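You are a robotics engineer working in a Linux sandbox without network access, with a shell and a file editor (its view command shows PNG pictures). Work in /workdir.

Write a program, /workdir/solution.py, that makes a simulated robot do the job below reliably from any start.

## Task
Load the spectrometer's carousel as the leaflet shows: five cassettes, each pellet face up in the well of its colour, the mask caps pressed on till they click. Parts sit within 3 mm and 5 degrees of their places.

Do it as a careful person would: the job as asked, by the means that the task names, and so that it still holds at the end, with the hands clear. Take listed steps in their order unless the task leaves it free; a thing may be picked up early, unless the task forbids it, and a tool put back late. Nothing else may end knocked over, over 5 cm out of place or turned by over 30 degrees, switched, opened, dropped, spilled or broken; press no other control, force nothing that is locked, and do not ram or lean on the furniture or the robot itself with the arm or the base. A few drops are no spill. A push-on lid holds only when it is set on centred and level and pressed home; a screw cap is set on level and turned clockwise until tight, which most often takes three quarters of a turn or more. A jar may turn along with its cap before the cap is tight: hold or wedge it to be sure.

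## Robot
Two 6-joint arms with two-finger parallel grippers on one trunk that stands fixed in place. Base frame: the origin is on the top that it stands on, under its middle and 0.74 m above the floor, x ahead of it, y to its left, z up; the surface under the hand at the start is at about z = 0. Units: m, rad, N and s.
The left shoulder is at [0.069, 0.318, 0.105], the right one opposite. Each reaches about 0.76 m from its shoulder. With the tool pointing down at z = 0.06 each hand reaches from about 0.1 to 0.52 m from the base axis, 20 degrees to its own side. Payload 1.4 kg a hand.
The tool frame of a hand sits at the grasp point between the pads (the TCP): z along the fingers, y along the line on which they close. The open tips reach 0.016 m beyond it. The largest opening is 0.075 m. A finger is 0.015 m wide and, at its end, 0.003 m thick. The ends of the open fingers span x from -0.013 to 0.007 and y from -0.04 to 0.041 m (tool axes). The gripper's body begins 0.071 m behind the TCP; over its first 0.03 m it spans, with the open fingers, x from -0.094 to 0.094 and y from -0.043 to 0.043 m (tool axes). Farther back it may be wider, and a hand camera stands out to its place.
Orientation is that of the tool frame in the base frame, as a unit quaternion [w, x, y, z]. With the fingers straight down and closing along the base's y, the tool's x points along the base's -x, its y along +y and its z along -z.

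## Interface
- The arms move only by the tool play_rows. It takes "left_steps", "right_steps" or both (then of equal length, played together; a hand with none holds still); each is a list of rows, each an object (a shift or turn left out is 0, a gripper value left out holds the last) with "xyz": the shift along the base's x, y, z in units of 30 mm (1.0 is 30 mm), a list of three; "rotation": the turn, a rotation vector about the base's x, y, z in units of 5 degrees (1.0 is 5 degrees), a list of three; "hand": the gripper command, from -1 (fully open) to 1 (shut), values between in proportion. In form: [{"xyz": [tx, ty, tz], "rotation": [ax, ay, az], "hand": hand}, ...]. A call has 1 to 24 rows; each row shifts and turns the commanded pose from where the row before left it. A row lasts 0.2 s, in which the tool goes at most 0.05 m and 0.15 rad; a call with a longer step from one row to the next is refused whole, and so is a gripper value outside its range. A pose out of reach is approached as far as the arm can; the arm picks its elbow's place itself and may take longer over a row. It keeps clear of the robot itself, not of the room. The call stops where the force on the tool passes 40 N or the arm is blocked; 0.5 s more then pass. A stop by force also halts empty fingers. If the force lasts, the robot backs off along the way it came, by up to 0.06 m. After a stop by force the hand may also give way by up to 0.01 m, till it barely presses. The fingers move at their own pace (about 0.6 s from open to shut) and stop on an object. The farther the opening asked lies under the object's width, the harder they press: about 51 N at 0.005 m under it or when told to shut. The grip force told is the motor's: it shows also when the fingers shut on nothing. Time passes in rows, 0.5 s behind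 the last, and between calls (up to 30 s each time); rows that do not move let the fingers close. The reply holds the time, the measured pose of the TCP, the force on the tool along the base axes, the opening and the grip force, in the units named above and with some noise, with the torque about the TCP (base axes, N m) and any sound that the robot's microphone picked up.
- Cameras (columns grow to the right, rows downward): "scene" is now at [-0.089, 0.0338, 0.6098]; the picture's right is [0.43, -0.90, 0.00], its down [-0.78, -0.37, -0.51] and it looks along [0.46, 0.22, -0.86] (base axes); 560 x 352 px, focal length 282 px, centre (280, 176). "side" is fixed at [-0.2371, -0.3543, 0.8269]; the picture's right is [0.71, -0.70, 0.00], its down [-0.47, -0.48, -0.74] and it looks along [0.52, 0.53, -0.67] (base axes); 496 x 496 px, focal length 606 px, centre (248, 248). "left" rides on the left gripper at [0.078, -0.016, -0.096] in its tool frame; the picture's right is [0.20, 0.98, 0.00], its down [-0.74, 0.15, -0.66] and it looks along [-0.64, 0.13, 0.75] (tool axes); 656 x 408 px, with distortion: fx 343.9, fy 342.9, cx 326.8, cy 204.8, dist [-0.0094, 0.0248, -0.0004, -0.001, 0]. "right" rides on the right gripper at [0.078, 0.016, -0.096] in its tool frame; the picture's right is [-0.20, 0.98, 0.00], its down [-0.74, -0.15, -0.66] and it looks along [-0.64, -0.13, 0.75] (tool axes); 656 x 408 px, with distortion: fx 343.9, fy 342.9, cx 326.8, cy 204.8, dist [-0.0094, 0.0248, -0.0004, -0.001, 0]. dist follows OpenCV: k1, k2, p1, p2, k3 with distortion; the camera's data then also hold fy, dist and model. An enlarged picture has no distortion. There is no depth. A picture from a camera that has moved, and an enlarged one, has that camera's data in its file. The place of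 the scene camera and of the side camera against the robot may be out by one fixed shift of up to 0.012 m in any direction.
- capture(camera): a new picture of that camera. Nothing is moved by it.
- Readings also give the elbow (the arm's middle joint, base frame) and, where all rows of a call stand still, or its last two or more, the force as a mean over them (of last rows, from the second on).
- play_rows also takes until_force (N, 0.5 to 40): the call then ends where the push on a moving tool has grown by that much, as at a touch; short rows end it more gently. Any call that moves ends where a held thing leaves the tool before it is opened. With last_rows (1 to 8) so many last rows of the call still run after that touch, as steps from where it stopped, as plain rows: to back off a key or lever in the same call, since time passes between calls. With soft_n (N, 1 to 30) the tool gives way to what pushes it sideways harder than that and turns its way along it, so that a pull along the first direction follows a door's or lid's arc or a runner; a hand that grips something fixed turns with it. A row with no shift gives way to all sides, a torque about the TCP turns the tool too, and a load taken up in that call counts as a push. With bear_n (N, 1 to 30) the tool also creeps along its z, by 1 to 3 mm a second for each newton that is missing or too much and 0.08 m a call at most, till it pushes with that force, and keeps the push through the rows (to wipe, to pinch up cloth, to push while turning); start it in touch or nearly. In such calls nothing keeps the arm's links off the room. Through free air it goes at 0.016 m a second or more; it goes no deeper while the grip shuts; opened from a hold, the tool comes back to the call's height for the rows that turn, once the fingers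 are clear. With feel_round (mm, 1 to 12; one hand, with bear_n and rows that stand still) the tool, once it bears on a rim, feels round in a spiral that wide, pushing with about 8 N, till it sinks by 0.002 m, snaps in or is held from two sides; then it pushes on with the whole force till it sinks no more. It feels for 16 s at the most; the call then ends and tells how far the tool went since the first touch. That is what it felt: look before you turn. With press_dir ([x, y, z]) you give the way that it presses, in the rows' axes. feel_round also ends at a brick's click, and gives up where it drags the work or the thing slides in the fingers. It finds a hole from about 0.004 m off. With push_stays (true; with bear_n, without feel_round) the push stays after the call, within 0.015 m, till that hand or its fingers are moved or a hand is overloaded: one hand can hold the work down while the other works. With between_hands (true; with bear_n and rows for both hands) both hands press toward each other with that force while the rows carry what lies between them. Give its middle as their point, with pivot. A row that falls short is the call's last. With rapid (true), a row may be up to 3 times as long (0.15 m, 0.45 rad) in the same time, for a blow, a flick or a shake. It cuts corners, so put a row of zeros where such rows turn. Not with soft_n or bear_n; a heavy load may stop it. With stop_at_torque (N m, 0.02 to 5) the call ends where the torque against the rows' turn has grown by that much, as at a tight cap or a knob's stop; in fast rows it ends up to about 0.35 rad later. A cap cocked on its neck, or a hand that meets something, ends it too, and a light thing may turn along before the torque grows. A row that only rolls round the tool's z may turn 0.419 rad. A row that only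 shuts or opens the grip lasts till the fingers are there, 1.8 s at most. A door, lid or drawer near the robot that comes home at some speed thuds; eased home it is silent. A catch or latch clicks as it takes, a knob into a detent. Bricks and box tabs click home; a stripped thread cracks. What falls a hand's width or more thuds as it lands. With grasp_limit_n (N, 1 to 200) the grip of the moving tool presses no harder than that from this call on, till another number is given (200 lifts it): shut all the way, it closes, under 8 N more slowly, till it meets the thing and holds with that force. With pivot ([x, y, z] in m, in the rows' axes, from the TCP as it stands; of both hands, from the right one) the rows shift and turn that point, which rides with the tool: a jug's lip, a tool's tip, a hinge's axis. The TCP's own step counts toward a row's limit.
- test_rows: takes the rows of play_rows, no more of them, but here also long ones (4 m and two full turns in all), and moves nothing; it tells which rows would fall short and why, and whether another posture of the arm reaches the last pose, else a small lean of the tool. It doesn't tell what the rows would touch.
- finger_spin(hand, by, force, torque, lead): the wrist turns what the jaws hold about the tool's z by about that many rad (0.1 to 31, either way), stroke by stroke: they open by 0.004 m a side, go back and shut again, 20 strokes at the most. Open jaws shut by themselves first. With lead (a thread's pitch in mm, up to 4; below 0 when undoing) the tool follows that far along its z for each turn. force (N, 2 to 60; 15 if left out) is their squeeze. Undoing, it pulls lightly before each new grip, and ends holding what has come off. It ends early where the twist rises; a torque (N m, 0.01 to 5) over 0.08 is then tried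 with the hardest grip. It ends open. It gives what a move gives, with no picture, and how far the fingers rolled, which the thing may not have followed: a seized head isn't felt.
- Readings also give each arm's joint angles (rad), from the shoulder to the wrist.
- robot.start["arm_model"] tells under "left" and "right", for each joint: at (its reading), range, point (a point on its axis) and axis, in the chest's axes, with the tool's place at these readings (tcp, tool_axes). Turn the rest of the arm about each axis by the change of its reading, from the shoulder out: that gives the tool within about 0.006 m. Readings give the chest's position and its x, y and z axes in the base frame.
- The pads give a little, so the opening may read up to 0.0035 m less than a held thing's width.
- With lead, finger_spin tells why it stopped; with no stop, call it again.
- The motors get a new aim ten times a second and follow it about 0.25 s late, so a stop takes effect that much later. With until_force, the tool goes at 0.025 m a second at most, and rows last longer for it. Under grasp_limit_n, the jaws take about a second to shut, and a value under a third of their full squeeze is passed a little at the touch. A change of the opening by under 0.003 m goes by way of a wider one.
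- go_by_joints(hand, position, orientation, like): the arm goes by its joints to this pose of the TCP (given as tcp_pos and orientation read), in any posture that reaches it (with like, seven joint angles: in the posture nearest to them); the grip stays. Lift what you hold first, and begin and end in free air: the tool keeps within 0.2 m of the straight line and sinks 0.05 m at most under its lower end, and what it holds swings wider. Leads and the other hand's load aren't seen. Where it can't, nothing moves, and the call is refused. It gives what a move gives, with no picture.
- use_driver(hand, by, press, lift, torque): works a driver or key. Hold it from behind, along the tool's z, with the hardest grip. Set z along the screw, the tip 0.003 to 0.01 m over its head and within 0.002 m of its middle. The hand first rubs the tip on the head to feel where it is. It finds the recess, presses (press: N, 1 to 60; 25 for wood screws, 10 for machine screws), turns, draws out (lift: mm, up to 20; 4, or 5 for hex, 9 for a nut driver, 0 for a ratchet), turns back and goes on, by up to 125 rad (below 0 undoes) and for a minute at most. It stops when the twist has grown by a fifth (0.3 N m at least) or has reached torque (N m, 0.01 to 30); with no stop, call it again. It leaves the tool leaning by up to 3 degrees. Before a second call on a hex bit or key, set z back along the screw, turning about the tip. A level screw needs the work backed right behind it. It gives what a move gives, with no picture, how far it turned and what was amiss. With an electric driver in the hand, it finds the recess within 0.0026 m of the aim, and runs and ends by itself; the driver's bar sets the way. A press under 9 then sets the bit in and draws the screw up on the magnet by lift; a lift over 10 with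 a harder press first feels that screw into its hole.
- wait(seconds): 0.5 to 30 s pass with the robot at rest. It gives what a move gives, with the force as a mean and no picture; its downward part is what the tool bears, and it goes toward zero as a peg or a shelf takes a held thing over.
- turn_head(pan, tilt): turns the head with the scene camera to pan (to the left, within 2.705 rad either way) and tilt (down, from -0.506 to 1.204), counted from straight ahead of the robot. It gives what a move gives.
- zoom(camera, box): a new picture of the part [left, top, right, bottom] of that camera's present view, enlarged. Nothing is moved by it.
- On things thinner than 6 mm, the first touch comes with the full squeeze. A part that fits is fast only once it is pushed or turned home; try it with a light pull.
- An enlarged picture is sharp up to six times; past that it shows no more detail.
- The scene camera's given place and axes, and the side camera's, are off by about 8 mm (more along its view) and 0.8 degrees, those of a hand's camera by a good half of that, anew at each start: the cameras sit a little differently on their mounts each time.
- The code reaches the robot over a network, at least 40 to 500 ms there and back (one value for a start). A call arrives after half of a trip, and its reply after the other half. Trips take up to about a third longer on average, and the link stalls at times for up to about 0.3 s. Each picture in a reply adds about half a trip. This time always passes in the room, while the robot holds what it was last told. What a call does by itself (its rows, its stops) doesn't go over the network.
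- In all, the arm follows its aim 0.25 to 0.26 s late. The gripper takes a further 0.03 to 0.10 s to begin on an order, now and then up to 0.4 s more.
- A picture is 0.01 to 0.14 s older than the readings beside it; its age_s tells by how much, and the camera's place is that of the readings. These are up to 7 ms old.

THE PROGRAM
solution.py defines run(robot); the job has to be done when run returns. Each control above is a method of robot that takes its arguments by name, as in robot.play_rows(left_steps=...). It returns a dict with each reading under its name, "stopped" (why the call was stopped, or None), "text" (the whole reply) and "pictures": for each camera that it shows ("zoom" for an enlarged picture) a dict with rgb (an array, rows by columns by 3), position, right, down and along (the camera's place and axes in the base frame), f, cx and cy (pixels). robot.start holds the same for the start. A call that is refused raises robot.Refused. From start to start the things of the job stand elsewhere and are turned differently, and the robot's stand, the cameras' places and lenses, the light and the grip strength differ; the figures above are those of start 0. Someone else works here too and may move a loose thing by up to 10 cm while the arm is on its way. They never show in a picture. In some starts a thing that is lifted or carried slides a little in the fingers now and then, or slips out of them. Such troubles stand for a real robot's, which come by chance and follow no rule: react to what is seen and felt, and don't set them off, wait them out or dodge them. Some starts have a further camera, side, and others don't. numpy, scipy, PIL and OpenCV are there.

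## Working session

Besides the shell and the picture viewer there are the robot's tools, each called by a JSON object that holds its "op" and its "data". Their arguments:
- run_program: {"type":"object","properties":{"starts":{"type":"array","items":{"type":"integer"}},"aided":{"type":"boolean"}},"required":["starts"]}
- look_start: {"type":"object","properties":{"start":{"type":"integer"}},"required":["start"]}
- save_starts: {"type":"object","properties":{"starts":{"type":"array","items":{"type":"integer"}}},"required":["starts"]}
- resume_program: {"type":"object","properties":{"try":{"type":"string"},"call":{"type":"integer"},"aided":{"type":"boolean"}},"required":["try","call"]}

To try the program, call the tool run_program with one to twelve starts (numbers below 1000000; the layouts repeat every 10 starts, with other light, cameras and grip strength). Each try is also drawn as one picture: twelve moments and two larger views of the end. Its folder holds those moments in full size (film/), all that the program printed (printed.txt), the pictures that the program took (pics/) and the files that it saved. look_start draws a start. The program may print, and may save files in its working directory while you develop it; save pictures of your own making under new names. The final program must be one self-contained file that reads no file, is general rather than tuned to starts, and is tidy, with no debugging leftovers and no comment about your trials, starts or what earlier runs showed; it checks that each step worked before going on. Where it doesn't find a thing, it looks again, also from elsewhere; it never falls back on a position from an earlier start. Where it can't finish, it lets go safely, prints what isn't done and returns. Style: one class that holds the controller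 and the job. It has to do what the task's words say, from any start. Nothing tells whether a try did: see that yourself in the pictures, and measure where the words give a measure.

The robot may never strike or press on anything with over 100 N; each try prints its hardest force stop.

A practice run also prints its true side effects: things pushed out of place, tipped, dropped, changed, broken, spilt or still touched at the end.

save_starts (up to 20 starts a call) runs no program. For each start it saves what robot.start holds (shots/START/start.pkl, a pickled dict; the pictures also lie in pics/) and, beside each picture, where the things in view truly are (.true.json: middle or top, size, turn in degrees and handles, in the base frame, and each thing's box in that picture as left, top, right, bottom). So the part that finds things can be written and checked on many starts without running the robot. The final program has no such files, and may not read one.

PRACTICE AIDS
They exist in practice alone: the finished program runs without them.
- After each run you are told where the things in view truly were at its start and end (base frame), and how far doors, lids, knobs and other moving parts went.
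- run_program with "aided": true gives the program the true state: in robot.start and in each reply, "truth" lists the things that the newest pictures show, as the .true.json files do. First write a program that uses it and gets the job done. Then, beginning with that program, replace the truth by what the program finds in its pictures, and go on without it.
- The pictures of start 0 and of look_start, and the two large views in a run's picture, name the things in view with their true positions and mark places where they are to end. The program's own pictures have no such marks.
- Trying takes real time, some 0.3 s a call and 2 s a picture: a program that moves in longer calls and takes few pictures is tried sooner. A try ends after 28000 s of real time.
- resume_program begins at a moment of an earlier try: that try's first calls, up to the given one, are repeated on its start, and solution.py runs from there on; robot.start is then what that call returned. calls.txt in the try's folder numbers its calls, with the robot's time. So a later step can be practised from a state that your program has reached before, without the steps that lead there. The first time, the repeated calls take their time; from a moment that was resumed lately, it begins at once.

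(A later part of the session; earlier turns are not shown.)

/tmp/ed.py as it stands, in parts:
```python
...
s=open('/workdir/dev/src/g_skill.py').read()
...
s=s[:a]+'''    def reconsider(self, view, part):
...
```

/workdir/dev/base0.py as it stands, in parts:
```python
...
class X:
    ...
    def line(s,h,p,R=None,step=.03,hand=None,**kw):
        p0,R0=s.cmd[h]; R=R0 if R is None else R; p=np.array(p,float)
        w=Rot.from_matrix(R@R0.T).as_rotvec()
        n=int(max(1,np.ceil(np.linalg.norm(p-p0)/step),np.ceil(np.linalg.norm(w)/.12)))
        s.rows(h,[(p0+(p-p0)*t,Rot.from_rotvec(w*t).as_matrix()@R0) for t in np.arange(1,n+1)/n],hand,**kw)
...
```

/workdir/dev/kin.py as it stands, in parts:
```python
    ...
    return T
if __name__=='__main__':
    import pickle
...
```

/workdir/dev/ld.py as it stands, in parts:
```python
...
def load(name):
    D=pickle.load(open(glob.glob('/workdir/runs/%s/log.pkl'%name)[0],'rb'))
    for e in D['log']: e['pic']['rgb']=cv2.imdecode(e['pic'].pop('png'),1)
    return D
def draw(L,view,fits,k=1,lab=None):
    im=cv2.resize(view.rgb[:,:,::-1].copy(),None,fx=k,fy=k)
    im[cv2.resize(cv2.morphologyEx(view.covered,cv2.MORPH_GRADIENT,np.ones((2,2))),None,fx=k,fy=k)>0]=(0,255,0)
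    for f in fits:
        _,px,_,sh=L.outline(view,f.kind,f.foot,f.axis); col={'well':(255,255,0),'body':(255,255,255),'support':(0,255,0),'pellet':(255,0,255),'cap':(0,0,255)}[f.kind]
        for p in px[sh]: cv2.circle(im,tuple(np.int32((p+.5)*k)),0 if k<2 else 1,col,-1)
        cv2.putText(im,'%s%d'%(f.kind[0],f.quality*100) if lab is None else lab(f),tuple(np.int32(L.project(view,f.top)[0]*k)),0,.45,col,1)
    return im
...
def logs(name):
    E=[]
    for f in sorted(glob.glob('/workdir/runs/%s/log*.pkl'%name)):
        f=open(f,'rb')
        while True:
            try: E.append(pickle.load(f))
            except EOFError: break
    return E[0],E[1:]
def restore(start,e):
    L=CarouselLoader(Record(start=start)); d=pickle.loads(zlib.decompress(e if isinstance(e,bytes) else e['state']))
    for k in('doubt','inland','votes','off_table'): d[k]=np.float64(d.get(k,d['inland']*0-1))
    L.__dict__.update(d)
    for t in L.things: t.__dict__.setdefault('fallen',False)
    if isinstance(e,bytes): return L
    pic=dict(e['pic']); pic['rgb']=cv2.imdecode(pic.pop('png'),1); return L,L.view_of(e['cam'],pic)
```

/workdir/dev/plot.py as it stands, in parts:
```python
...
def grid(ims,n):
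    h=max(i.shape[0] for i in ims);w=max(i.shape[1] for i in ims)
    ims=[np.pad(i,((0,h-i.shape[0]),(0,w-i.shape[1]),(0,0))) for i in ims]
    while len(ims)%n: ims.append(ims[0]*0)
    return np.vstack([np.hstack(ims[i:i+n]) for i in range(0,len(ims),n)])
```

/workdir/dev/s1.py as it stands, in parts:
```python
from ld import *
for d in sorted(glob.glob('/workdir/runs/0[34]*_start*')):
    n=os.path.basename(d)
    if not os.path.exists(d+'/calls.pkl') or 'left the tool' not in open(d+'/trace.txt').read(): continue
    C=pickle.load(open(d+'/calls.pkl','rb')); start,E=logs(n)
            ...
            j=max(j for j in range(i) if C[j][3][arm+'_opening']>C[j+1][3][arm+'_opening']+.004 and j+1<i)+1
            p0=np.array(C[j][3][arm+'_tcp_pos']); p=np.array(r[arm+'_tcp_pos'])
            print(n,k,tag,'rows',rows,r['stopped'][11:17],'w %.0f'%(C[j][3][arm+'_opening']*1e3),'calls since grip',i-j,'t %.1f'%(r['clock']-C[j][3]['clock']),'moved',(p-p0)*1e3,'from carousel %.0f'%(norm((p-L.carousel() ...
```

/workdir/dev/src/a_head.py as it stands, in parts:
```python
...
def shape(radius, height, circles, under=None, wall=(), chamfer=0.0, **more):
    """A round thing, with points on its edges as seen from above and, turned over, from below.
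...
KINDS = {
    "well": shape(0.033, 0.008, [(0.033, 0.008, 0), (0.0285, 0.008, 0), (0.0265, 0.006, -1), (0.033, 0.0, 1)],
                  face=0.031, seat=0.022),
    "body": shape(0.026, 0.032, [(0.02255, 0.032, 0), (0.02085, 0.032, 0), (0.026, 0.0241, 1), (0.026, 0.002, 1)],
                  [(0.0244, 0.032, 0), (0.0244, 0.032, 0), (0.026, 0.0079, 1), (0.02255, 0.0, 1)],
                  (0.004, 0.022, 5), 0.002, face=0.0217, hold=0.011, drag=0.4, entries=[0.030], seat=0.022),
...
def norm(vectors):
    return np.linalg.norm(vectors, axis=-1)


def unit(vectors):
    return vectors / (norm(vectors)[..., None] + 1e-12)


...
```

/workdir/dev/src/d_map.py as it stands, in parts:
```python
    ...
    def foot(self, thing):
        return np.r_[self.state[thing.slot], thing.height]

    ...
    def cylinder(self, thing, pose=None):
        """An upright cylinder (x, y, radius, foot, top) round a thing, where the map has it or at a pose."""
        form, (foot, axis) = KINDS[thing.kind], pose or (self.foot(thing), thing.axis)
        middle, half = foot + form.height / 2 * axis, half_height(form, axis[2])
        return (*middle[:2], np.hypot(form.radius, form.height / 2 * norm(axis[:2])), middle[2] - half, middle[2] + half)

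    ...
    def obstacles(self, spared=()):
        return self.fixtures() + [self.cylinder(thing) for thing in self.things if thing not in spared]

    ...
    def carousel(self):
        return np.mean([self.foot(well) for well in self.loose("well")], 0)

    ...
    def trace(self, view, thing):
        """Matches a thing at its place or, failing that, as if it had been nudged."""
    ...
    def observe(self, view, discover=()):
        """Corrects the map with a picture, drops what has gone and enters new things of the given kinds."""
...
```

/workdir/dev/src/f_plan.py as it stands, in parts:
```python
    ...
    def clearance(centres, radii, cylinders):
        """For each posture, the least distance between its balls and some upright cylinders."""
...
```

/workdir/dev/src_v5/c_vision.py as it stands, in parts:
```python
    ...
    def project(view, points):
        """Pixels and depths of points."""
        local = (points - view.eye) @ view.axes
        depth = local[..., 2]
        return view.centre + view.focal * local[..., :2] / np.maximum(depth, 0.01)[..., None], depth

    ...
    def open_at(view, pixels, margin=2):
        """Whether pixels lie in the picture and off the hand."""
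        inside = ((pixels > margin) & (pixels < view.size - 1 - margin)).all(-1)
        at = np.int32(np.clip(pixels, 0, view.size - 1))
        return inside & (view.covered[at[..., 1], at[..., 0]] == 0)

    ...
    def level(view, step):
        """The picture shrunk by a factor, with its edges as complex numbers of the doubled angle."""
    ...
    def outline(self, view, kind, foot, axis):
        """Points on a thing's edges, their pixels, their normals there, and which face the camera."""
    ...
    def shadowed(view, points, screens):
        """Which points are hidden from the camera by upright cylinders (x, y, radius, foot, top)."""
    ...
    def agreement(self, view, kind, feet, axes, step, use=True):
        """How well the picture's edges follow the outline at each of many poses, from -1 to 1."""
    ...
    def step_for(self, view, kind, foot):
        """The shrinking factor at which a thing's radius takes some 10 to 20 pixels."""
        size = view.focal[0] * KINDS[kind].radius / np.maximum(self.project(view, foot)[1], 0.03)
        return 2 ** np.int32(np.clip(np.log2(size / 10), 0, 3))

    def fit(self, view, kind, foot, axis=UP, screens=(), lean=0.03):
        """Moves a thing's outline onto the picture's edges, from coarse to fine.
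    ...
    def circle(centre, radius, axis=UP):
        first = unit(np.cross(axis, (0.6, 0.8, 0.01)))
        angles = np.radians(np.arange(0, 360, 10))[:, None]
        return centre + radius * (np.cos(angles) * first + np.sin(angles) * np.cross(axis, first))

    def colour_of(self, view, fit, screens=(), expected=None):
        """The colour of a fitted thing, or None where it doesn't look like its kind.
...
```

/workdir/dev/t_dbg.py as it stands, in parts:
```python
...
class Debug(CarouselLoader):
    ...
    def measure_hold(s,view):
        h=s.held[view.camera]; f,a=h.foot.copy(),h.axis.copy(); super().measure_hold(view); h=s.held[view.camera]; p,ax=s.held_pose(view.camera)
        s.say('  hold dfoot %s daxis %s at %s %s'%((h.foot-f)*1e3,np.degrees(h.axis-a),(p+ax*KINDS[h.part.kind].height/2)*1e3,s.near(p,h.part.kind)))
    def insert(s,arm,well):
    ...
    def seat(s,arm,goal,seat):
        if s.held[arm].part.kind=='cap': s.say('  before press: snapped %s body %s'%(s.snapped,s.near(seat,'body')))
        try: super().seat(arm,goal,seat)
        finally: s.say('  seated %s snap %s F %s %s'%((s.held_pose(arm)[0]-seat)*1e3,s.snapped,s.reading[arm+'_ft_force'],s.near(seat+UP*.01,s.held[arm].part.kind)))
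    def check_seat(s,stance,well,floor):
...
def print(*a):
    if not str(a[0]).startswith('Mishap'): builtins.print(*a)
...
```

```bash
cd /workdir/dev; export OMP_NUM_THREADS=1 OPENBLAS_NUM_THREADS=1; cat > s2.py <<'E'
from ld import *
import re
for d in sorted(glob.glob('/workdir/runs/0[34]*_start*')):
    n=os.path.basename(d)
    if not os.path.exists(d+'/calls.pkl'): continue
    T=open(d+'/trace.txt').read().split('\n'); C=None
    for i,l in enumerate(T):
        if 'before press' in l and 'entered' in T[i-1] and float(re.findall(r'\[([^\]]*)\] \(mouth',T[i-1])[0].split()[2])>5.5:
            k=int(l[1:].split()[0]); e=next(x for x in T[i:] if 'seated' in x); k2=int(e[1:].split()[0])
            C=C or pickle.load(open(d+'/calls.pkl','rb')); arm='right' if n[-1] in '59' else 'left'
            R=[c for c in C if k<=c[0]<=k2]; z0=R[0][3][arm+'_tcp_pos'][2]
            h=next(x for x in T[i::-1] if 'hold dfoot' in x); pk=next(x for x in T[i::-1] if 'PICK' in x)
            print(n,k,T[i-1].split('entered')[1][:20],'dz',np.array([c[3][arm+'_tcp_pos'][2]-z0 for c in R[1:]])*1e3,'Fz',np.array([c[3][arm+'_ft_force'][2] for c in R]),e.split('seated')[1][:30],h[h.index('daxis'):][:24],re.findall('lean [0-9.]*',pk)[0])
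E
python3 s2.py
```

```text
031_start25 679  [-0.2  0.1  7.6] (m dz [-0.2 -0.2 -0.8 -9.4] Fz [ 0.   3.4  1.5  8.5 11.9]  [-5.1 -0.4 -1.9] snap True F  daxis [-0.3  0.   0.1] a lean 0.30
032_start43 588  [ 1.1 -0.6  9. ] (m dz [ -2.   -1.8  -7.8 -11. ] Fz [ 3.1  7.8  6.3  4.3 11.5]  [-5.   0.4 -2.5] snap True F  daxis [-0.6  0.   0.3] a lean 0.40
032_start47 808  [ 0.9 -0.5  8.7] (m dz [-0.1 -0.2 -0.8 -2.7 -7.1] Fz [ 3.5  6.8  4.9 10.2 14.3 19.5]  [-3.3  1.7  0.5] snap False F daxis [-0.4  0.   0.2] a lean 0.50
032_start49 462  [-0.7 -0.9  8.4] (m dz [-0.1 -0.6 -2.1 -3.9 -7.9] Fz [ 1.9  4.8  1.8  7.1 15.1 21.3]  [-4.  -1.   0.5] snap False F daxis [-0.7 -0.   0.3] a lean 0.40
032_start51 823  [-0.5 -0.2  8.1] (m dz [-7.3 -7.7 -8.8] Fz [-0.1  0.6  4.3  9.5]  [-2.8  1.2 -0.7] snap True F  daxis [-3.  -0.   1.3] a lean 0.40
037_start46 798  [ 1.3 -0.2  6.9] (m dz [-1.6 -1.8 -6.3 -9.5] Fz [ 1.6  4.5  3.6  8.4 13.7]  [-5.5  1.3 -3.2] snap True F  daxis [-0.2  0.   0.1] a lean 0.50
037_start61 709  [-2.   0.3  6.8] (m dz [-5.8 -6.4 -7.6] Fz [-2.2 -1.4  4.4  9.7]  [-1.9 -2.4 -0.9] snap True F  daxis [-0.4  0.   0.1] a lean 0.30
037_start64 543  [-4.8  1.9  7.9] (m dz [-5.5 -6.9 -7.9] Fz [ 2.4  1.  -0.5  6.3]  [-2.5 -2.7  0.1] snap True F  daxis [-0.3  0.   0.1] a lean 0.40
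037_start64 699  [0.3 0.1 8.4] (mout dz [ -0.9  -1.   -2.  -10.3] Fz [ 0.9  4.   3.9  8.9 11.2]  [-5.1  1.1 -2. ] snap True F  daxis [-0.4  0.   0.2] a lean 0.40
037_start73 560  [0.6 0.3 8.5] (mout dz [  0.5   0.7  -0.8  -2.7 -11.2] Fz [ 3.   6.3  2.   7.4 12.4 10.9]  [-7.4 -0.5 -2.9] snap True F  daxis [-0.6  0.   0.3] a lean 0.40
037_start77 565  [0.2 0.3 7.4] (mout dz [-5.6 -6.  -7.6] Fz [-0.8 -0.4  4.1  8.1]  [-2.5 -0.1 -0.9] snap True F  daxis [-0.3  0.   0.1] a lean 0.40
037_start78 583  [ 0.2 -0.6  8. ] (m dz [ -0.4  -0.4  -2.   -4.3 -17.8] Fz [ 0.9  6.4  6.9 11.1 16.6 19.3]  [-8.9 -0.8 -9.3] snap True F  daxis [-0.2  0.   0.1] a lean 0.40
037_start78 656  [0.2 1.2 8.2] (mout dz [  0.1   0.2  -1.6  -3.7 -14.8] Fz [ 0.3  5.2  6.7 10.2 13.2 16.2]  [-9.2 -0.7 -6.1] snap True F  daxis [-0.2  0.   0.1] a lean 0.50
040_start82 942  [1.2 0.8 7.6] (mout dz [-1.8 -1.8 -7.4] Fz [1.1 4.9 4.3 6. ]  [-2.2  0.7  0.5] snap True F  daxis [-1.5  0.   0.5] a lean 0.30
040_start86 774  [0.8 0.5 8. ] (mout dz [-7.2 -7.6 -8.4] Fz [1.2 2.7 2.6 9.1]  [-2.2 -0.5 -0.6] snap True F  daxis [-0.4 -0.   0.3] a lean 0.60
040_start87 584  [ 0.2 -0.1  8.8] (m dz [-0.2 -0.3 -1.  -9.2] Fz [ 0.1  5.2  4.2 10.6 11.5]  [-1.2  1.2 -0.7] snap True F  daxis [-0.3  0.   0.1] a lean 0.20
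040_start88 658  [ 0.1 -0.1  7.6] (m dz [  0.2  -0.3  -1.8  -3.9 -14.1] Fz [ 0.7  6.6  3.2  9.4 14.9 19.4]  [-5.  -2.1 -6.2] snap True F  daxis [-0.3  0.   0.1] a lean 0.30
040_start89 632  [ 0.5 -0.2  7.8] (m dz [ 0.1 -0.3 -2.  -4.9 -1.3] Fz [-0.6  4.   5.3  9.8 15.3  3.6]  [ 4.8 -1.1  8.3] snap False F daxis [-2.7  0.   2. ] a lean 0.60
040_start89 660  [-0.5 -0.2  6.3] (m dz [-6.2 -7.3 -8.9] Fz [2.7 1.4 5.5 9.3]  [-3.3 -1.3 -2.2] snap True F  daxis [-2.   0.   1.6] a lean 0.60
040_start89 876  [ 1.  -0.1  8.5] (m dz [-0.6 -0.7 -1.5 -3.  -8.9] Fz [ 2.1  5.9  4.2  8.1 13.9  2.3]  [-1.3  0.2  0.4] snap True F  daxis [-0.1  0.   0. ] a lean 0.30
```

```bash
cd /workdir/dev; export OMP_NUM_THREADS=1 OPENBLAS_NUM_THREADS=1; grep -H -E "DROP|after drop|END" ../runs/02[7-9]_*/trace.txt ../runs/03[01]_*/trace.txt | cut -c9-230; cat crop.py; cat plot.py
```

```text
031_start20/trace.txt:[296 v47] DROP pellet from [386.8 253.5 115.1] carousel [308.3 297.2  22. ]
031_start20/trace.txt:[302 v48]   after drop [114.  92.   6.] 0; [342. -16.   6.] 0; [488. 259.  16.] 90; [242.  46.   6.] 0; [314. 178.   6.] 0
031_start20/trace.txt:[396 v62] DROP pellet from [314.  298.7 136.3] carousel [308.2 297.1  22. ]
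031_start20/trace.txt:[402 v63]   after drop [114.  92.   6.] 0; [292. 234.  68.] 0; [371. 258.  68.] 0; [371. 342.  68.] 0; [328. 296.  32.] 180
031_start20/trace.txt:[794 v184] END stacks [3, 3, 3, 2, 3] real 1882 sim 1510
031_start23/trace.txt:[121 v26] DROP body from [296.2 237.3 111.6] carousel [311.2 295.6  22. ]
031_start23/trace.txt:[127 v27]   after drop [372. 258.  38.] 0; [448. 783.  16.] 0; [372. 342.  38.] 0; [417. 676.  16.] 0; [367. 305.  61.] 44
031_start23/trace.txt:[530 v151] END stacks [1, 0, 1, 1, 1] real 1318 sim 1099
031_start25/trace.txt:[245 v53] DROP body from [ 310.3 -178.5  116. ] carousel [ 364.3 -124.9   22. ]
031_start25/trace.txt:[251 v54]   after drop [ 396. -193.   38.] 0; [375. -62.  38.] 0; [ 433. -120.   38.] 0; [114. -64.  16.] 0; [ 302. -100.   38.] 0
031_start25/trace.txt:[731 v120] DROP cap from [308.9 -94.5 134.8] carousel [ 364.1 -125.    22. ]
031_start25/trace.txt:[737 v121]   after drop [ 356. -119.   44.] 175; [ 395. -193.   62.] 0
031_start25/trace.txt:[1016 v176] END stacks [4, 4, 4, 4, 4] real 2438 sim 1986
"""crop.py run:view:name ... : enlarged crops round fallen things, with fits"""
from ld import *
ims=[]; cache={}
for a in sys.argv[1:]:
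    run,ks,name=a.split(':')
    if run not in cache: cache[run]=logs(run)
    start,E=cache[run]
    for k in map(int,ks.split(',')):
        e=E[k-1]; L,v=restore(start,e); T=[t for t in e['truth'] if t['name'].endswith(name)]
        M=[t for t in L.things if t.kind==name and t.axis[2]<.5]; eye=v.eye; fits={}; m0=L.match
        def m(view,x):
            f,s=m0(view,x)
            if f: fits[id(x)]=L.outline(view,x.kind,f.foot,f.axis)
            return f,s
        L.match=m; L.observe(v)
        T=[t for t in T if t['tilt']>20]
        c=np.array(T[0]['centre']) if T else L.ground(M[0])+.015*UP if M else None
        if c is None: continue
        p,d=L.project(v,c); h=v.focal[0]*.045/d; K=160/h; A=np.float32([[K,0,160-K*p[0]],[0,K,160-K*p[1]]]); im=cv2.warpAffine(v.rgb[:,:,::-1].copy(),A,(320,320),flags=cv2.INTER_CUBIC); s=''
        for t in v.seen:
            if t.kind==name and norm((L.ground(t)-c)[:2])<.04:
                _,px,_,sh=fits[id(t)]; s='q%.2f'%t.fit.quality
                for q in px[sh]: cv2.circle(im,tuple(np.int32(np.round((q-p)*K+160))),1,(0,0,255),-1)
        cv2.putText(im,'%d %s %s'%(k,T[0]['tilt'] if T else '',s),(3,15),0,.5,(0,255,255),1); ims.append(im)
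cv2.imwrite('/tmp/a.png',grid(ims,min(5,len(ims))))
import cv2,numpy as np
def plot(series,w=620,h=220,title='',xy=False):
    im=np.full((h,w,3),255,np.uint8)
    if not xy: series=[(np.arange(len(s)),np.asarray(s)) for s in series]
    xs=np.concatenate([s[0] for s in series]);ys=np.concatenate([s[1] for s in series])
    x0,x1,y0,y1=xs.min(),xs.max()+1e-9,ys.min(),ys.max()+1e-9
    f=lambda x,y:(int(45+(x-x0)/(x1-x0)*(w-55)),int(h-20-(y-y0)/(y1-y0)*(h-35)))
    for y in np.linspace(y0,y1,5):
        cv2.line(im,f(x0,y),f(x1,y),(225,225,225)); cv2.putText(im,'%.3g'%y,(0,f(x0,y)[1]+4),0,.38,(0,0,0))
    for x in np.linspace(x0,x1,6): cv2.putText(im,'%.3g'%x,(f(x,y0)[0]-15,h-4),0,.38,(0,0,0))
    for s,c in zip(series,[(255,0,0),(0,0,255),(0,160,0),(200,0,200),(0,160,200),(0,0,0)]*9):
        P=[f(a,b) for a,b in zip(*s)]
        for u,v in zip(P,P[1:]): cv2.line(im,u,v,c,1,cv2.LINE_AA)
        for u in P: cv2.circle(im,u,2,c,-1)
    cv2.putText(im,title,(50,12),0,.45,(0,0,0)); return im
def grid(ims,n):
    h=max(i.shape[0] for i in ims);w=max(i.shape[1] for i in ims)
    ims=[np.pad(i,((0,h-i.shape[0]),(0,w-i.shape[1]),(0,0))) for i in ims]
    while len(ims)%n: ims.append(ims[0]*0)
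    return np.vstack([np.hstack(ims[i:i+n]) for i in range(0,len(ims),n)])
```

```bash
cd /workdir/dev; export OMP_NUM_THREADS=1 OPENBLAS_NUM_THREADS=1; cat > s3.py <<'E'
"""s3.py run x y z first last: crops round a point in the hand views that show it"""
from ld import *
start,E=logs(sys.argv[1]); c=np.array(sys.argv[2:5],float)/1e3; ims=[]
for k in range(int(sys.argv[5]),min(len(E),int(sys.argv[6]))+1):
    e=E[k-1]
    if e['cam']=='scene': continue
    L,v=restore(start,e); p,d=L.project(v,c)
    if not(.04<d<.4 and L.open_at(v,p,10)): continue
    h=v.focal[0]*.08/d; K=150/h; A=np.float32([[K,0,150-K*p[0]],[0,K,150-K*p[1]]]); im=cv2.warpAffine(v.rgb[:,:,::-1].copy(),A,(300,300),flags=cv2.INTER_CUBIC)
    cv2.putText(im,'%d d%.0f'%(k,d*1e3),(3,15),0,.5,(0,255,255),1); ims.append(im)
cv2.imwrite(sys.argv[7],grid(ims[:12],min(6,len(ims))))
E
python3 s3.py 031_start20 328 296 32 63 184 /tmp/b.png & python3 s3.py 031_start23 370 305 61 27 151 /tmp/c.png; wait; python3 -c "
import cv2,numpy as np
a,b=cv2.imread('/tmp/b.png'),cv2.imread('/tmp/c.png'); w=max(a.shape[1],b.shape[1]); cv2.imwrite('/tmp/a.png',np.vstack([np.pad(i,((0,0),(0,w-i.shape[1]),(0,0))) for i in (a,b)]))"
```

```text
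(no output)
```

View /tmp/a.png

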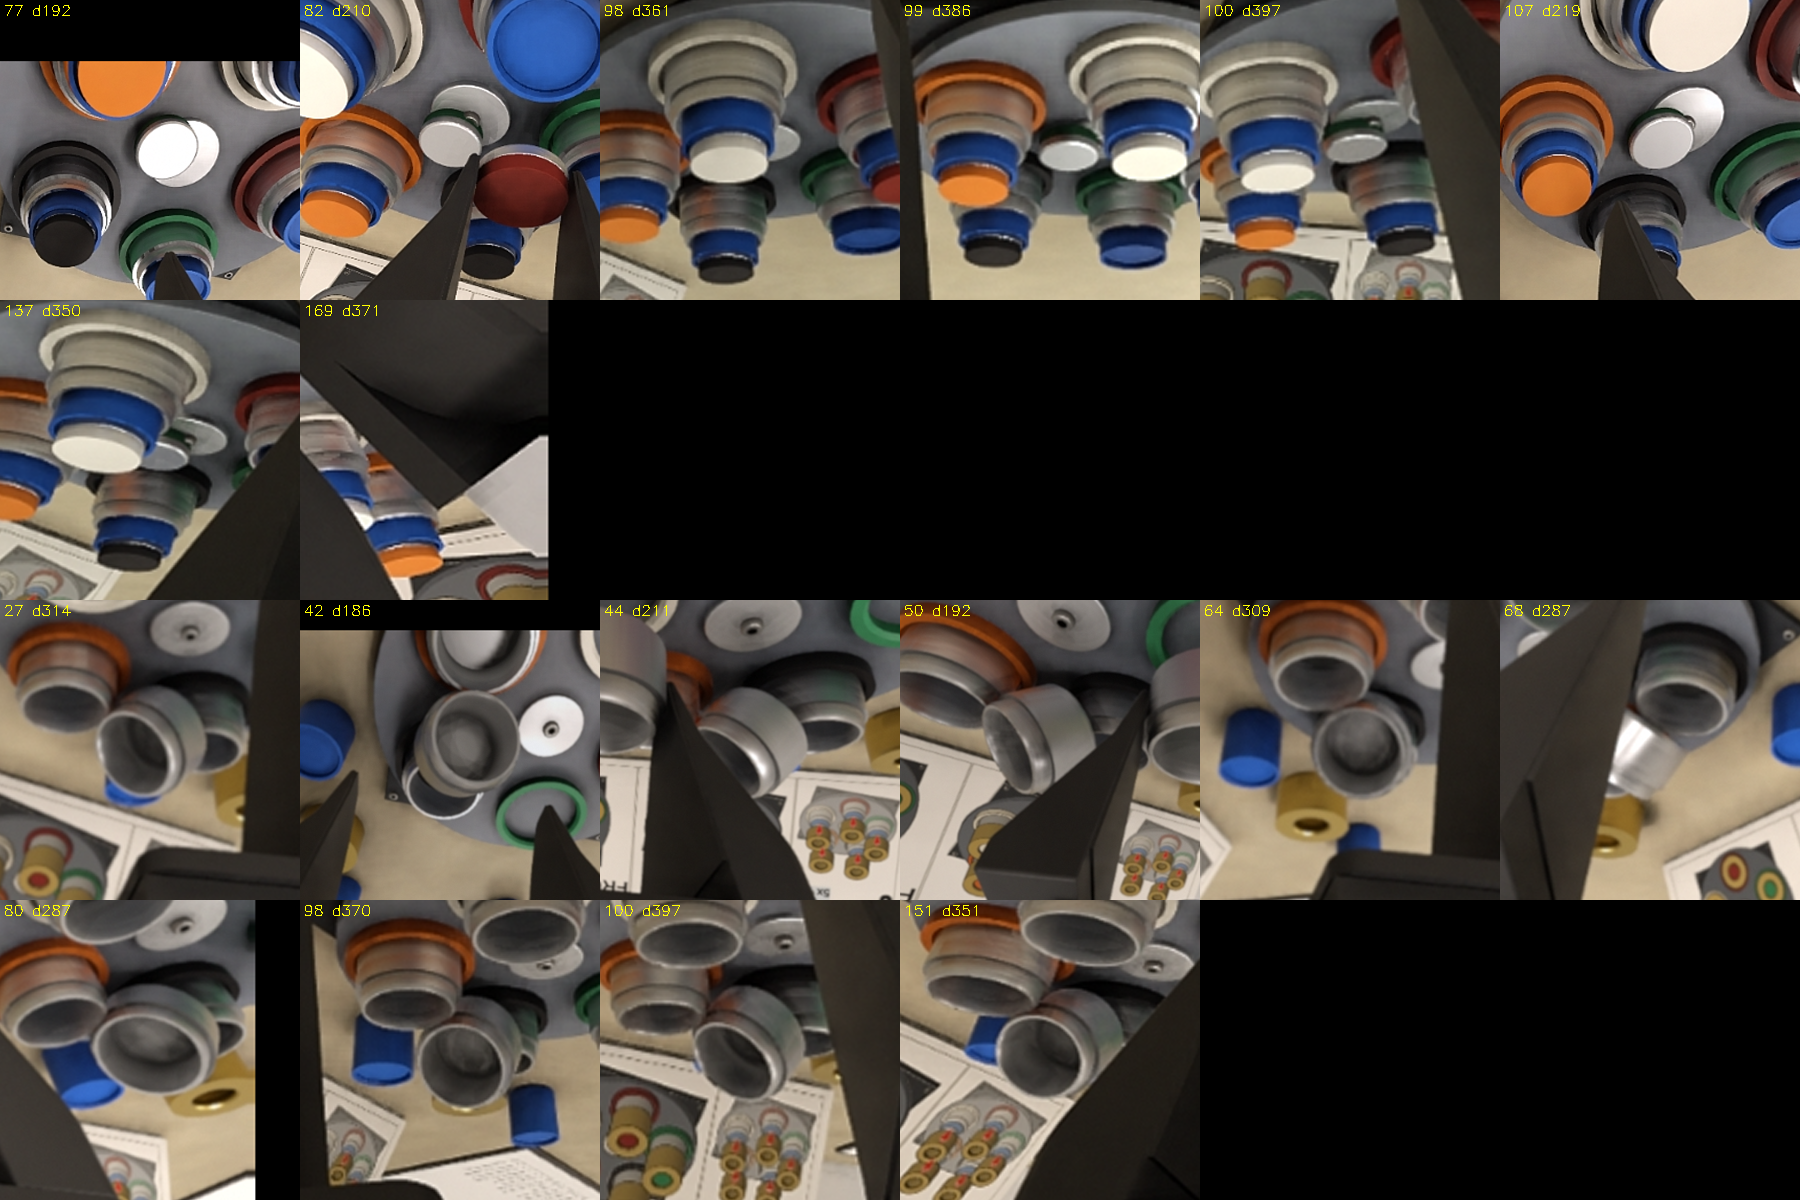

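```bash
cd /workdir/dev; export OMP_NUM_THREADS=1 OPENBLAS_NUM_THREADS=1; cp -r src src_v6; cat sub.py; grep -n "\.height\b" src/*.py | grep -v "form.height\|\]\.height" ; grep -n "\[2\] *[<>]=\? *0\.5\|\[2\]) *[<>] *0\.5\|resting(" src/*.py | cut -c1-170
```

```text
def sub(f,a,b,n=1):
    f='/workdir/dev/src/'+f; s=open(f).read(); assert a in s,(f,a); open(f,'w').write(s.replace(a,b,n))
src/d_map.py:5:        return np.r_[self.state[thing.slot], thing.height]
src/d_map.py:26:        self.state[thing.slot], thing.height, thing.axis = foot[:2], foot[2], axis
src/a_head.py:169:def resting(axis):
src/a_head.py:171:    return np.sign(axis[2]) * UP if abs(axis[2]) > 0.5 else unit(axis * (1, 1, 0))
src/c_vision.py:158:        ray, far, lean = unit(top - view.eye), norm(top - view.eye), lean if abs(axis[2]) > 0.5 else 0.25
src/c_vision.py:204:        axis, middle, half = resting(fit.axis), (fit.foot + fit.top) / 2, KINDS[fit.kind].height / 2
src/c_vision.py:283:        if fit.axis[2] < 0.5:
src/c_vision.py:290:        if fit.axis[2] < 0.5:
src/d_map.py:159:        fits = [fit for fit in fits if fit and fit.quality > (0.42 if share > 0.6 and thing.axis[2] > 0.5 else 0.55)
src/d_map.py:162:            fit.screens, top = screens, foot + form.height * resting(fit.axis)
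src/d_map.py:187:                thing.score, thing.fit, thing.axis = min(thing.score + 1, 4), fit, resting(fit.axis)
src/d_map.py:262:        if fit.axis[2] < 0.5 and (spare < 0.08 or self.inland[self.cell(ground)] > -0.02):
src/d_map.py:264:        return spare > 0 and (fit.kind == "well" or abs(fit.axis[2]) < 0.5 or self.table_around(view, fit) > 0.25)
src/d_map.py:269:            colour, axis, top = self.colour_of(view, fit), resting(fit.axis), fit.top
src/f_plan.py:99:        if abs(axis[2]) < 0.5:
src/f_plan.py:104:                grasp.cost += 3 * (lean - 0.33) ** 2 if axis[2] > 0.5 else self.landings(grasp.hold)[0].cost
src/f_plan.py:117:        main, cylinders, upright = self.main_arm(), self.around(part, spared), part.axis[2] > 0.5
src/f_plan.py:160:            if wedged.any() and abs(part.axis[2]) > 0.5:
src/f_plan.py:162:            if abs(part.axis[2]) < 0.5 and abs(part.axis @ way) < 0.7:
src/f_plan.py:169:                costs += 28 - 3 * gain - 300 * behind + 4 * (1 + tools[:, 2, 2]) + 25 * (part.axis[2] < 0.5)
src/g_skill.py:59:        axis = resting(fit.axis)
src/g_skill.py:64:        part.fallen &= abs(axis[2]) < 0.5
```

```bash
cd /workdir/dev; export OMP_NUM_THREADS=1 OPENBLAS_NUM_THREADS=1; cat > u1.py <<'E'
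"""u1.py kind run:views ..."""
from ld import *
k=np.arange(260)+.5; z=1-k/130; ANY=np.c_[np.sqrt(1-z*z)*np.cos(2.39996*k),np.sqrt(1-z*z)*np.sin(2.39996*k),z]
HEAP=np.array([(x,y,z) for x in np.arange(-.12,.13,.04) for y in np.arange(-.12,.13,.04) for z in(.025,.045,.065,.09) if np.hypot(x,y)<.13])
BLANK=int(os.environ.get('BLANK',1))
def rummage(s,view,kind,most=12):
    form,found=KINDS[kind],[]
    screens=view.screens+[s.cylinder(t) for t in s.things]
    known=np.zeros(view.covered.shape,np.uint8)
    for t in s.things:
        pts,px,_,sh=s.outline(view,t.kind,s.foot(t),t.axis)
        cv2.polylines
        for a,b,ok in zip(px,px[1:],sh&np.roll(sh,-1)&~s.shadowed(view,pts,[s.cylinder(o) for o in s.things if o is not t])):
            if ok and norm(a-b)<20: cv2.line(known,np.int32(a+.5).tolist(),np.int32(b+.5).tolist(),1,7)
    for middle in s.carousel()*(1,1,0)+HEAP:
        pixel,depth=s.project(view,middle)
        if not .08<depth<.35 or not s.open_at(view,pixel): continue
        step=s.step_for(view,kind,middle); field=s.level(view,step).field
        if BLANK: field=field*(1-known[::step,::step])
        _,pixels,normals,shown=s.outline(view,kind,middle-form.height/2*ANY,ANY)
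        span=np.arange(-int(.022*view.focal[0]/depth/step/2)*2,.022*view.focal[0]/depth/step,2).astype(int)
        field=np.pad(np.complex64(field),64); at=np.int32(np.clip(pixels/step+.5,0,np.array(field.shape[::-1])-129))+64
        flat=at[...,1]*field.shape[1]+at[...,0]; sh=(span[:,None]*field.shape[1]+span).ravel()
        w=np.complex64(shown*normals.conj()**2/np.maximum(shown.sum(-1,keepdims=True),.6*shown.shape[-1]))
        score=(field.ravel()[flat[:,None]+sh[:,None]]@w[...,None])[...,0].real
        a,j=np.unravel_index(score.argmax(),score.shape)
        shift=np.r_[span[j%len(span)],span[j//len(span)]]*step/view.focal*depth
        found.append((score.max(),middle+view.axes[:,:2]@shift,ANY[a]))
    found.sort(key=lambda e:-e[0]); out=[]
    for sc,m,a in found[:most]:
        f=s.fit(view,kind,m-form.height/2*a,a,screens,lean=.25)
        if f: f=s.fit(view,kind,f.foot,f.axis,screens,lean=.25)
        if f: f.sc=sc; out.append(f)
    return out
def gap(s,f):
    form=KINDS[f.kind]; P=np.vstack([s.circle(f.foot+t*form.height*f.axis,form.radius,f.axis) for t in(0,.5,1)])
    return s.clearance(P[None],np.zeros(len(P)),s.obstacles()+[(0,0,2,-1,0)])[0]
if __name__=='__main__':
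  ims=[]
  for a in sys.argv[1:]:
    kind,run,ks=a.split(':'); start,E=logs(run)
    for k in map(int,ks.split(',')):
        L,v=restore(start,E[k-1]); L.observe(v); t=time.time(); F=rummage(L,v,kind); print(run,k,'%.1fs'%(time.time()-t))
        F.sort(key=lambda f:-f.evidence)
        for f in F[:4]: print('   sc %.2f q %.2f ev %d sh %.2f'%(f.sc,f.quality,f.evidence,f.shown),(f.foot+f.top)*500,'tilt %.0f az %.0f'%(np.degrees(np.arccos(f.axis[2])),np.degrees(np.arctan2(f.axis[1],f.axis[0]))),L.colour_of(v,f),'gap %.1f'%(gap(L,f)*1e3))
        im=draw(L,v,F[:1]); cv2.putText(im,str(k),(5,20),0,.7,(0,255,255),2); ims.append(im)
  cv2.imwrite(os.environ.get('OUT','/tmp/a.png'),grid(ims,min(3,len(ims))))
E
(OUT=/tmp/b.png python3 u1.py cap:040_start89:88,89,108,116,117,120 > /tmp/o1 &  OUT=/tmp/c.png python3 u1.py body:031_start23:27,42,44,50,64,80 pellet:031_start20:77,82,107 > /tmp/o2; wait); cat /tmp/o1 /tmp/o2
```

```text
040_start89 88 3.9s
   sc 0.43 q 0.64 ev 7 sh 0.24 [ 578.9 -143.5   94.2] tilt 38 az 46 None gap 23.5
   sc 0.38 q 0.45 ev -3 sh 0.30 [ 388.5 -129.8   16. ] tilt 121 az 128 None gap -15.3
   sc 0.40 q 0.33 ev -16 sh 0.47 [ 353.3 -131.7   57. ] tilt 59 az -50 None gap -7.7
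   sc 0.38 q 0.31 ev -18 sh 0.47 [351.  -98.9  34.4] tilt 61 az -55 None gap 1.8
040_start89 89 2.7s
   sc 0.47 q 0.44 ev -2 sh 0.17 [ 402.5 -120.5   19.3] tilt 125 az 122 None gap -11.8
   sc 0.39 q 0.46 ev -4 sh 0.45 [ 330.5 -171.7   32.9] tilt 47 az -44 None gap -8.9
   sc 0.44 q 0.38 ev -6 sh 0.25 [ 393.9 -293.1   94.5] tilt 166 az 146 None gap 7.8
   sc 0.34 q 0.44 ev -6 sh 0.47 [ 357.6 -139.8   39.8] tilt 136 az 137 None gap -12.7
040_start89 108 4.4s
   sc 0.53 q 0.60 ev 7 sh 0.34 [ 560.8 -202.   100.2] tilt 29 az 45 None gap 5.5
   sc 0.41 q 0.54 ev 2 sh 0.25 [ 400.5 -327.    22.3] tilt 109 az -135 None gap -8.4
   sc 0.55 q 0.48 ev -2 sh 0.41 [ 510.6 -267.2  107.6] tilt 34 az 45 None gap 6.6
   sc 0.52 q 0.44 ev -6 sh 0.47 [ 543.  -234.4   84.7] tilt 151 az -135 None gap 2.9
040_start89 116 3.8s
   sc 0.45 q 0.38 ev -7 sh 0.28 [493.8 -60.1  40.5] tilt 148 az -136 None gap 13.0
   sc 0.46 q 0.39 ev -8 sh 0.35 [453.9 -68.7  62.1] tilt 149 az -134 None gap 3.8
   sc 0.47 q 0.38 ev -9 sh 0.36 [436.7 -77.1  73. ] tilt 149 az -135 None gap -0.9
   sc 0.47 q 0.35 ev -14 sh 0.47 [440.  -63.   65.4] tilt 31 az 45 None gap 11.6
040_start89 117 4.0s
   sc 0.48 q 0.77 ev 7 sh 0.13 [ 480.7 -161.    90.5] tilt 31 az 45 None gap -7.1
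   sc 0.47 q 0.46 ev -6 sh 0.66 [449.5 -65.6 100.6] tilt 140 az -142 None gap 12.5
   sc 0.44 q 0.43 ev -8 sh 0.58 [536.6 -98.1 101.3] tilt 111 az -10 plain gap 33.6
   sc 0.48 q 0.33 ev -11 sh 0.32 [452.8 -66.4  61.5] tilt 149 az -135 None gap 6.2
040_start89 120 4.6s
   sc 0.45 q 0.85 ev 14 sh 0.19 [ 524.5 -142.3   51.6] tilt 29 az 45 None gap -5.9
   sc 0.47 q 0.81 ev 13 sh 0.20 [ 565.9 -141.6   34.9] tilt 30 az 44 None gap 6.5
   sc 0.45 q 0.86 ev 10 sh 0.14 [ 567.6 -196.7   55.6] tilt 30 az 44 None gap -1.0
   sc 0.45 q 0.52 ev 2 sh 0.50 [ 481.5 -116.    68. ] tilt 166 az -141 None gap -14.0
031_start23 27 4.8s
   sc 0.48 q 0.54 ev 6 sh 0.69 [397.8 341.5  87.8] tilt 5 az -55 plain gap 15.8
   sc 0.48 q 0.54 ev 5 sh 0.53 [389.  235.1  64.3] tilt 31 az -4 None gap -5.5
   sc 0.47 q 0.44 ev -8 sh 0.62 [248.1 211.2  65.1] tilt 36 az -157 plain gap 15.0
   sc 0.71 q 0.37 ev -11 sh 0.37 [451.6 291.9  99.5] tilt 111 az 23 None gap 30.6
031_start23 42 4.2s
   sc 0.42 q 0.62 ev 24 sh 0.84 [363.4 304.4  56.2] tilt 123 az 80 plain gap -3.6
   sc 0.41 q 0.57 ev 13 sh 0.75 [360.  302.4  48.1] tilt 28 az -103 plain gap -8.9
   sc 0.48 q 0.58 ev 4 sh 0.21 [348.9 323.5  11.8] tilt 142 az 168 plain gap -16.9
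   sc 0.41 q 0.51 ev 2 sh 0.90 [364.2 295.9  68.4] tilt 40 az -89 plain gap -2.1
031_start23 44 3.7s
   sc 0.70 q 0.63 ev 28 sh 0.90 [368.4 207.4  99.9] tilt 115 az -9 plain gap 16.1
   sc 0.43 q 0.59 ev 5 sh 0.25 [258.2 340.7  48.3] tilt 45 az 42 None gap -3.3
   sc 0.47 q 0.45 ev -2 sh 0.19 [303.8 380.1  18.6] tilt 76 az 51 plain gap -10.6
   sc 0.56 q 0.47 ev -8 sh 1.00 [387.7 203.1  96.9] tilt 137 az -42 plain gap 19.2
031_start23 50 3.4s
   sc 0.45 q 0.63 ev 14 sh 0.47 [409.6 307.5  30. ] tilt 131 az 88 plain gap -10.8
   sc 0.47 q 0.58 ev 7 sh 0.39 [450.8 297.4  84.3] tilt 141 az 12 None gap 17.6
   sc 0.52 q 0.53 ev 2 sh 0.31 [371.3 253.6  54.1] tilt 24 az -5 None gap -4.6
   sc 0.48 q 0.49 ev -1 sh 0.37 [394.3 307.3 103.6] tilt 107 az -14 None gap 20.0
031_start23 64 5.6s
   sc 0.42 q 0.49 ev -1 sh 0.35 [288.3 230.9  40.6] tilt 115 az 95 None gap -10.9
   sc 0.43 q 0.44 ev -5 sh 0.35 [392.6 389.6 102.4] tilt 109 az 80 plain gap 24.0
   sc 0.44 q 0.37 ev -14 sh 0.45 [289.3 171.6  72.7] tilt 56 az 91 plain gap 6.1
   sc 0.39 q 0.37 ev -14 sh 0.47 [250.2 202.6  30.5] tilt 123 az -91 plain gap -10.6
031_start23 80 3.4s
   sc 0.42 q 0.52 ev 3 sh 0.53 [279.  190.3  41.6] tilt 137 az -100 plain gap -14.2
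   sc 0.44 q 0.51 ev 1 sh 0.32 [299.6 205.1  14.2] tilt 130 az -97 plain gap -16.0
   sc 0.46 q 0.45 ev -3 sh 0.25 [262.3 226.4  14.3] tilt 124 az -127 plain gap -16.2
   sc 0.42 q 0.48 ev -3 sh 0.82 [375.6 314.7  54.2] tilt 61 az -111 plain gap -13.7
031_start20 77 4.0s
   sc 0.72 q 0.85 ev 27 sh 0.68 [321.1 292.9  30.8] tilt 33 az -32 white gap -4.5
   sc 0.83 q 0.90 ev 23 sh 0.51 [317.3 297.3  23.4] tilt 6 az -41 white gap -12.9
   sc 0.69 q 0.67 ev 19 sh 1.00 [329.6 280.1  71.9] tilt 73 az -55 green gap 5.5
   sc 0.69 q 0.67 ev 19 sh 1.00 [334.2 281.3  57. ] tilt 20 az 41 white gap -2.3
031_start20 82 4.2s
   sc 0.65 q 0.95 ev 34 sh 0.67 [412.  222.   67.2] tilt 153 az 180 green gap 16.3
   sc 0.61 q 0.94 ev 31 sh 0.61 [420.6 272.7  57. ] tilt 27 az -0 white gap 16.7
   sc 0.63 q 0.89 ev 30 sh 0.67 [378.7 235.9  76.2] tilt 27 az -1 white gap -1.7
   sc 0.59 q 0.81 ev 29 sh 0.82 [269.1 283.3  76. ] tilt 25 az 147 None gap 3.7
031_start20 107 4.1s
   sc 0.70 q 0.87 ev 28 sh 0.67 [438.1 333.5  93.6] tilt 44 az -1 white gap 40.3
   sc 0.69 q 0.82 ev 24 sh 0.67 [445.6 339.4  87.2] tilt 44 az -3 white gap 40.2
   sc 0.60 q 0.70 ev 23 sh 1.00 [308.4 243.4  92.5] tilt 13 az 117 white gap 11.1
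   sc 0.84 q 0.72 ev 18 sh 0.70 [321.3 293.   29.6] tilt 28 az -88 white gap -10.5
```

```bash
cd /workdir/dev; export OMP_NUM_THREADS=1 OPENBLAS_NUM_THREADS=1; cat > u2.py <<'E'
"""u2.py kind run x y z views: joint search for the pose near a point over several views"""
from u1 import *
kind,run=sys.argv[1:3]; c=np.array(sys.argv[3:6],float)/1e3; start,E=logs(run); V=[]
for k in map(int,sys.argv[6].split(',')):
    L,v=restore(start,E[k-1]); L.observe(v); V.append((k,L,v))
form=KINDS[kind]; rng=np.random.default_rng(0)
def score(M,A): return sum(L.agreement(v,kind,M-form.height/2*A,A,L.step_for(v,kind,c)) for k,L,v in V)/len(V)
M=c+rng.uniform(-.012,.012,(6000,3)); A=unit(rng.normal(size=(6000,3)))
for sp in(.004,.003,.002,.001,.0007,.0005):
    S=np.concatenate([score(m,a) for m,a in zip(np.array_split(M,12),np.array_split(A,12))]); b=np.argsort(-S)[:60]; m,a=M[b[0]],A[b[0]]
    M=np.repeat(M[b],40,0)+rng.normal(size=(2400,3))*sp; A=unit(np.repeat(A[b],40,0)+rng.normal(size=(2400,3))*sp*35)
print('%.2f'%S.max(),m*1e3,'tilt %.0f az %.0f'%(np.degrees(np.arccos(a[2])),np.degrees(np.arctan2(a[1],a[0])))); ims=[];ims2=[]
for k,L,v in V:
    scr=v.screens+[L.cylinder(t) for t in L.things]; st=L.step_for(v,kind,m)
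    f=L.fit(v,kind,m-form.height/2*a,a,scr,lean=.25); s=L.agreement(v,kind,m-form.height/2*a,a,st)
    print(k,'step',st,'ag %.2f'%s,f and ('q %.2f sh %.2f'%(f.quality,f.shown),(f.foot+f.top)*500,np.degrees(np.arccos(f.axis@a)).round(),L.colour_of(v,f,scr),'gap %.1f'%(gap(L,f)*1e3)))
    p,d=L.project(v,m); K=150/(v.focal[0]*.05/d); T=np.float32([[K,0,150-K*p[0]],[0,K,150-K*p[1]]]); im=cv2.warpAffine(v.rgb[:,:,::-1].copy(),T,(300,300),flags=cv2.INTER_CUBIC)
    fl=L.level(v,st).field; e=cv2.warpAffine(np.uint8(abs(fl)*255),T*(st,st,1),(300,300)); e=np.dstack([e]*3)
    pts,px,_,sh=L.outline(v,kind,m-form.height/2*a,a); hid=L.shadowed(v,pts,scr)
    for q,h in zip(px[sh],hid[sh]):
        for i in(im,e): cv2.circle(i,tuple(np.int32(np.round((q-p)*K+150))),1,(255,0,0) if h else (0,0,255),-1)
    ims.append(im); ims2.append(e)
cv2.imwrite(os.environ.get('OUT','/tmp/a.png'),grid(ims+ims2,len(ims)))
E
(OUT=/tmp/b.png python3 u2.py cap 040_start89 432 -232 70 88,89,108,116,117,120 > /tmp/o1 &  OUT=/tmp/c.png python3 u2.py body 031_start23 367 301 61 27,42,44,50,64,80 > /tmp/o2; wait); cat /tmp/o1 /tmp/o2; python3 -c "
import cv2,numpy as np
cv2.imwrite('/tmp/a.png',np.vstack([cv2.imread('/tmp/b.png'),cv2.imread('/tmp/c.png')]))"
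```

```text
0.40 [ 429.8 -221.9   53.3] tilt 112 az -154
88 step 2 ag 0.28 ('q 0.75 sh 0.27', array([ 425.8, -220.5,   55.1]), np.float64(4.0), 'plain', 'gap -2.3')
89 step 2 ag 0.22 ('q 0.80 sh 0.34', array([ 421.9, -214.7,   57.6]), np.float64(2.0), 'plain', 'gap -0.0')
108 step 4 ag 0.57 ('q 0.43 sh 0.72', array([ 429.4, -222.4,   53.6]), np.float64(3.0), 'plain', 'gap -3.4')
116 step 4 ag 0.51 ('q 0.80 sh 0.85', array([ 427.7, -222.1,   53.1]), np.float64(3.0), 'plain', 'gap -3.5')
117 step 4 ag 0.47 ('q 0.75 sh 0.86', array([ 427.7, -222.1,   53.3]), np.float64(2.0), 'plain', 'gap -3.5')
120 step 4 ag 0.34 ('q 0.70 sh 0.65', array([ 427.7, -222.3,   52.7]), np.float64(2.0), 'plain', 'gap -3.6')
0.67 [362.7 301.3  60.7] tilt 47 az -94
27 step 2 ag 0.78 ('q 0.66 sh 1.00', array([362.5, 301. ,  61.4]), np.float64(3.0), 'plain', 'gap 0.5')
42 step 4 ag 0.58 ('q 0.52 sh 0.93', array([363. , 299.4,  60.9]), np.float64(2.0), 'plain', 'gap -1.8')
44 step 4 ag 0.60 ('q 0.75 sh 0.56', array([363.5, 300.9,  60.2]), np.float64(4.0), 'plain', 'gap -0.6')
50 step 4 ag 0.56 ('q 0.75 sh 0.82', array([361.2, 299.9,  61.9]), np.float64(5.0), 'plain', 'gap 1.2')
64 step 2 ag 0.71 ('q 0.53 sh 0.82', array([362.8, 295.1,  62.7]), np.float64(8.0), 'plain', 'gap -4.1')
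80 step 2 ag 0.77 ('q 0.74 sh 0.91', array([362.4, 299.7,  60.9]), np.float64(5.0), 'plain', 'gap 0.5')
```

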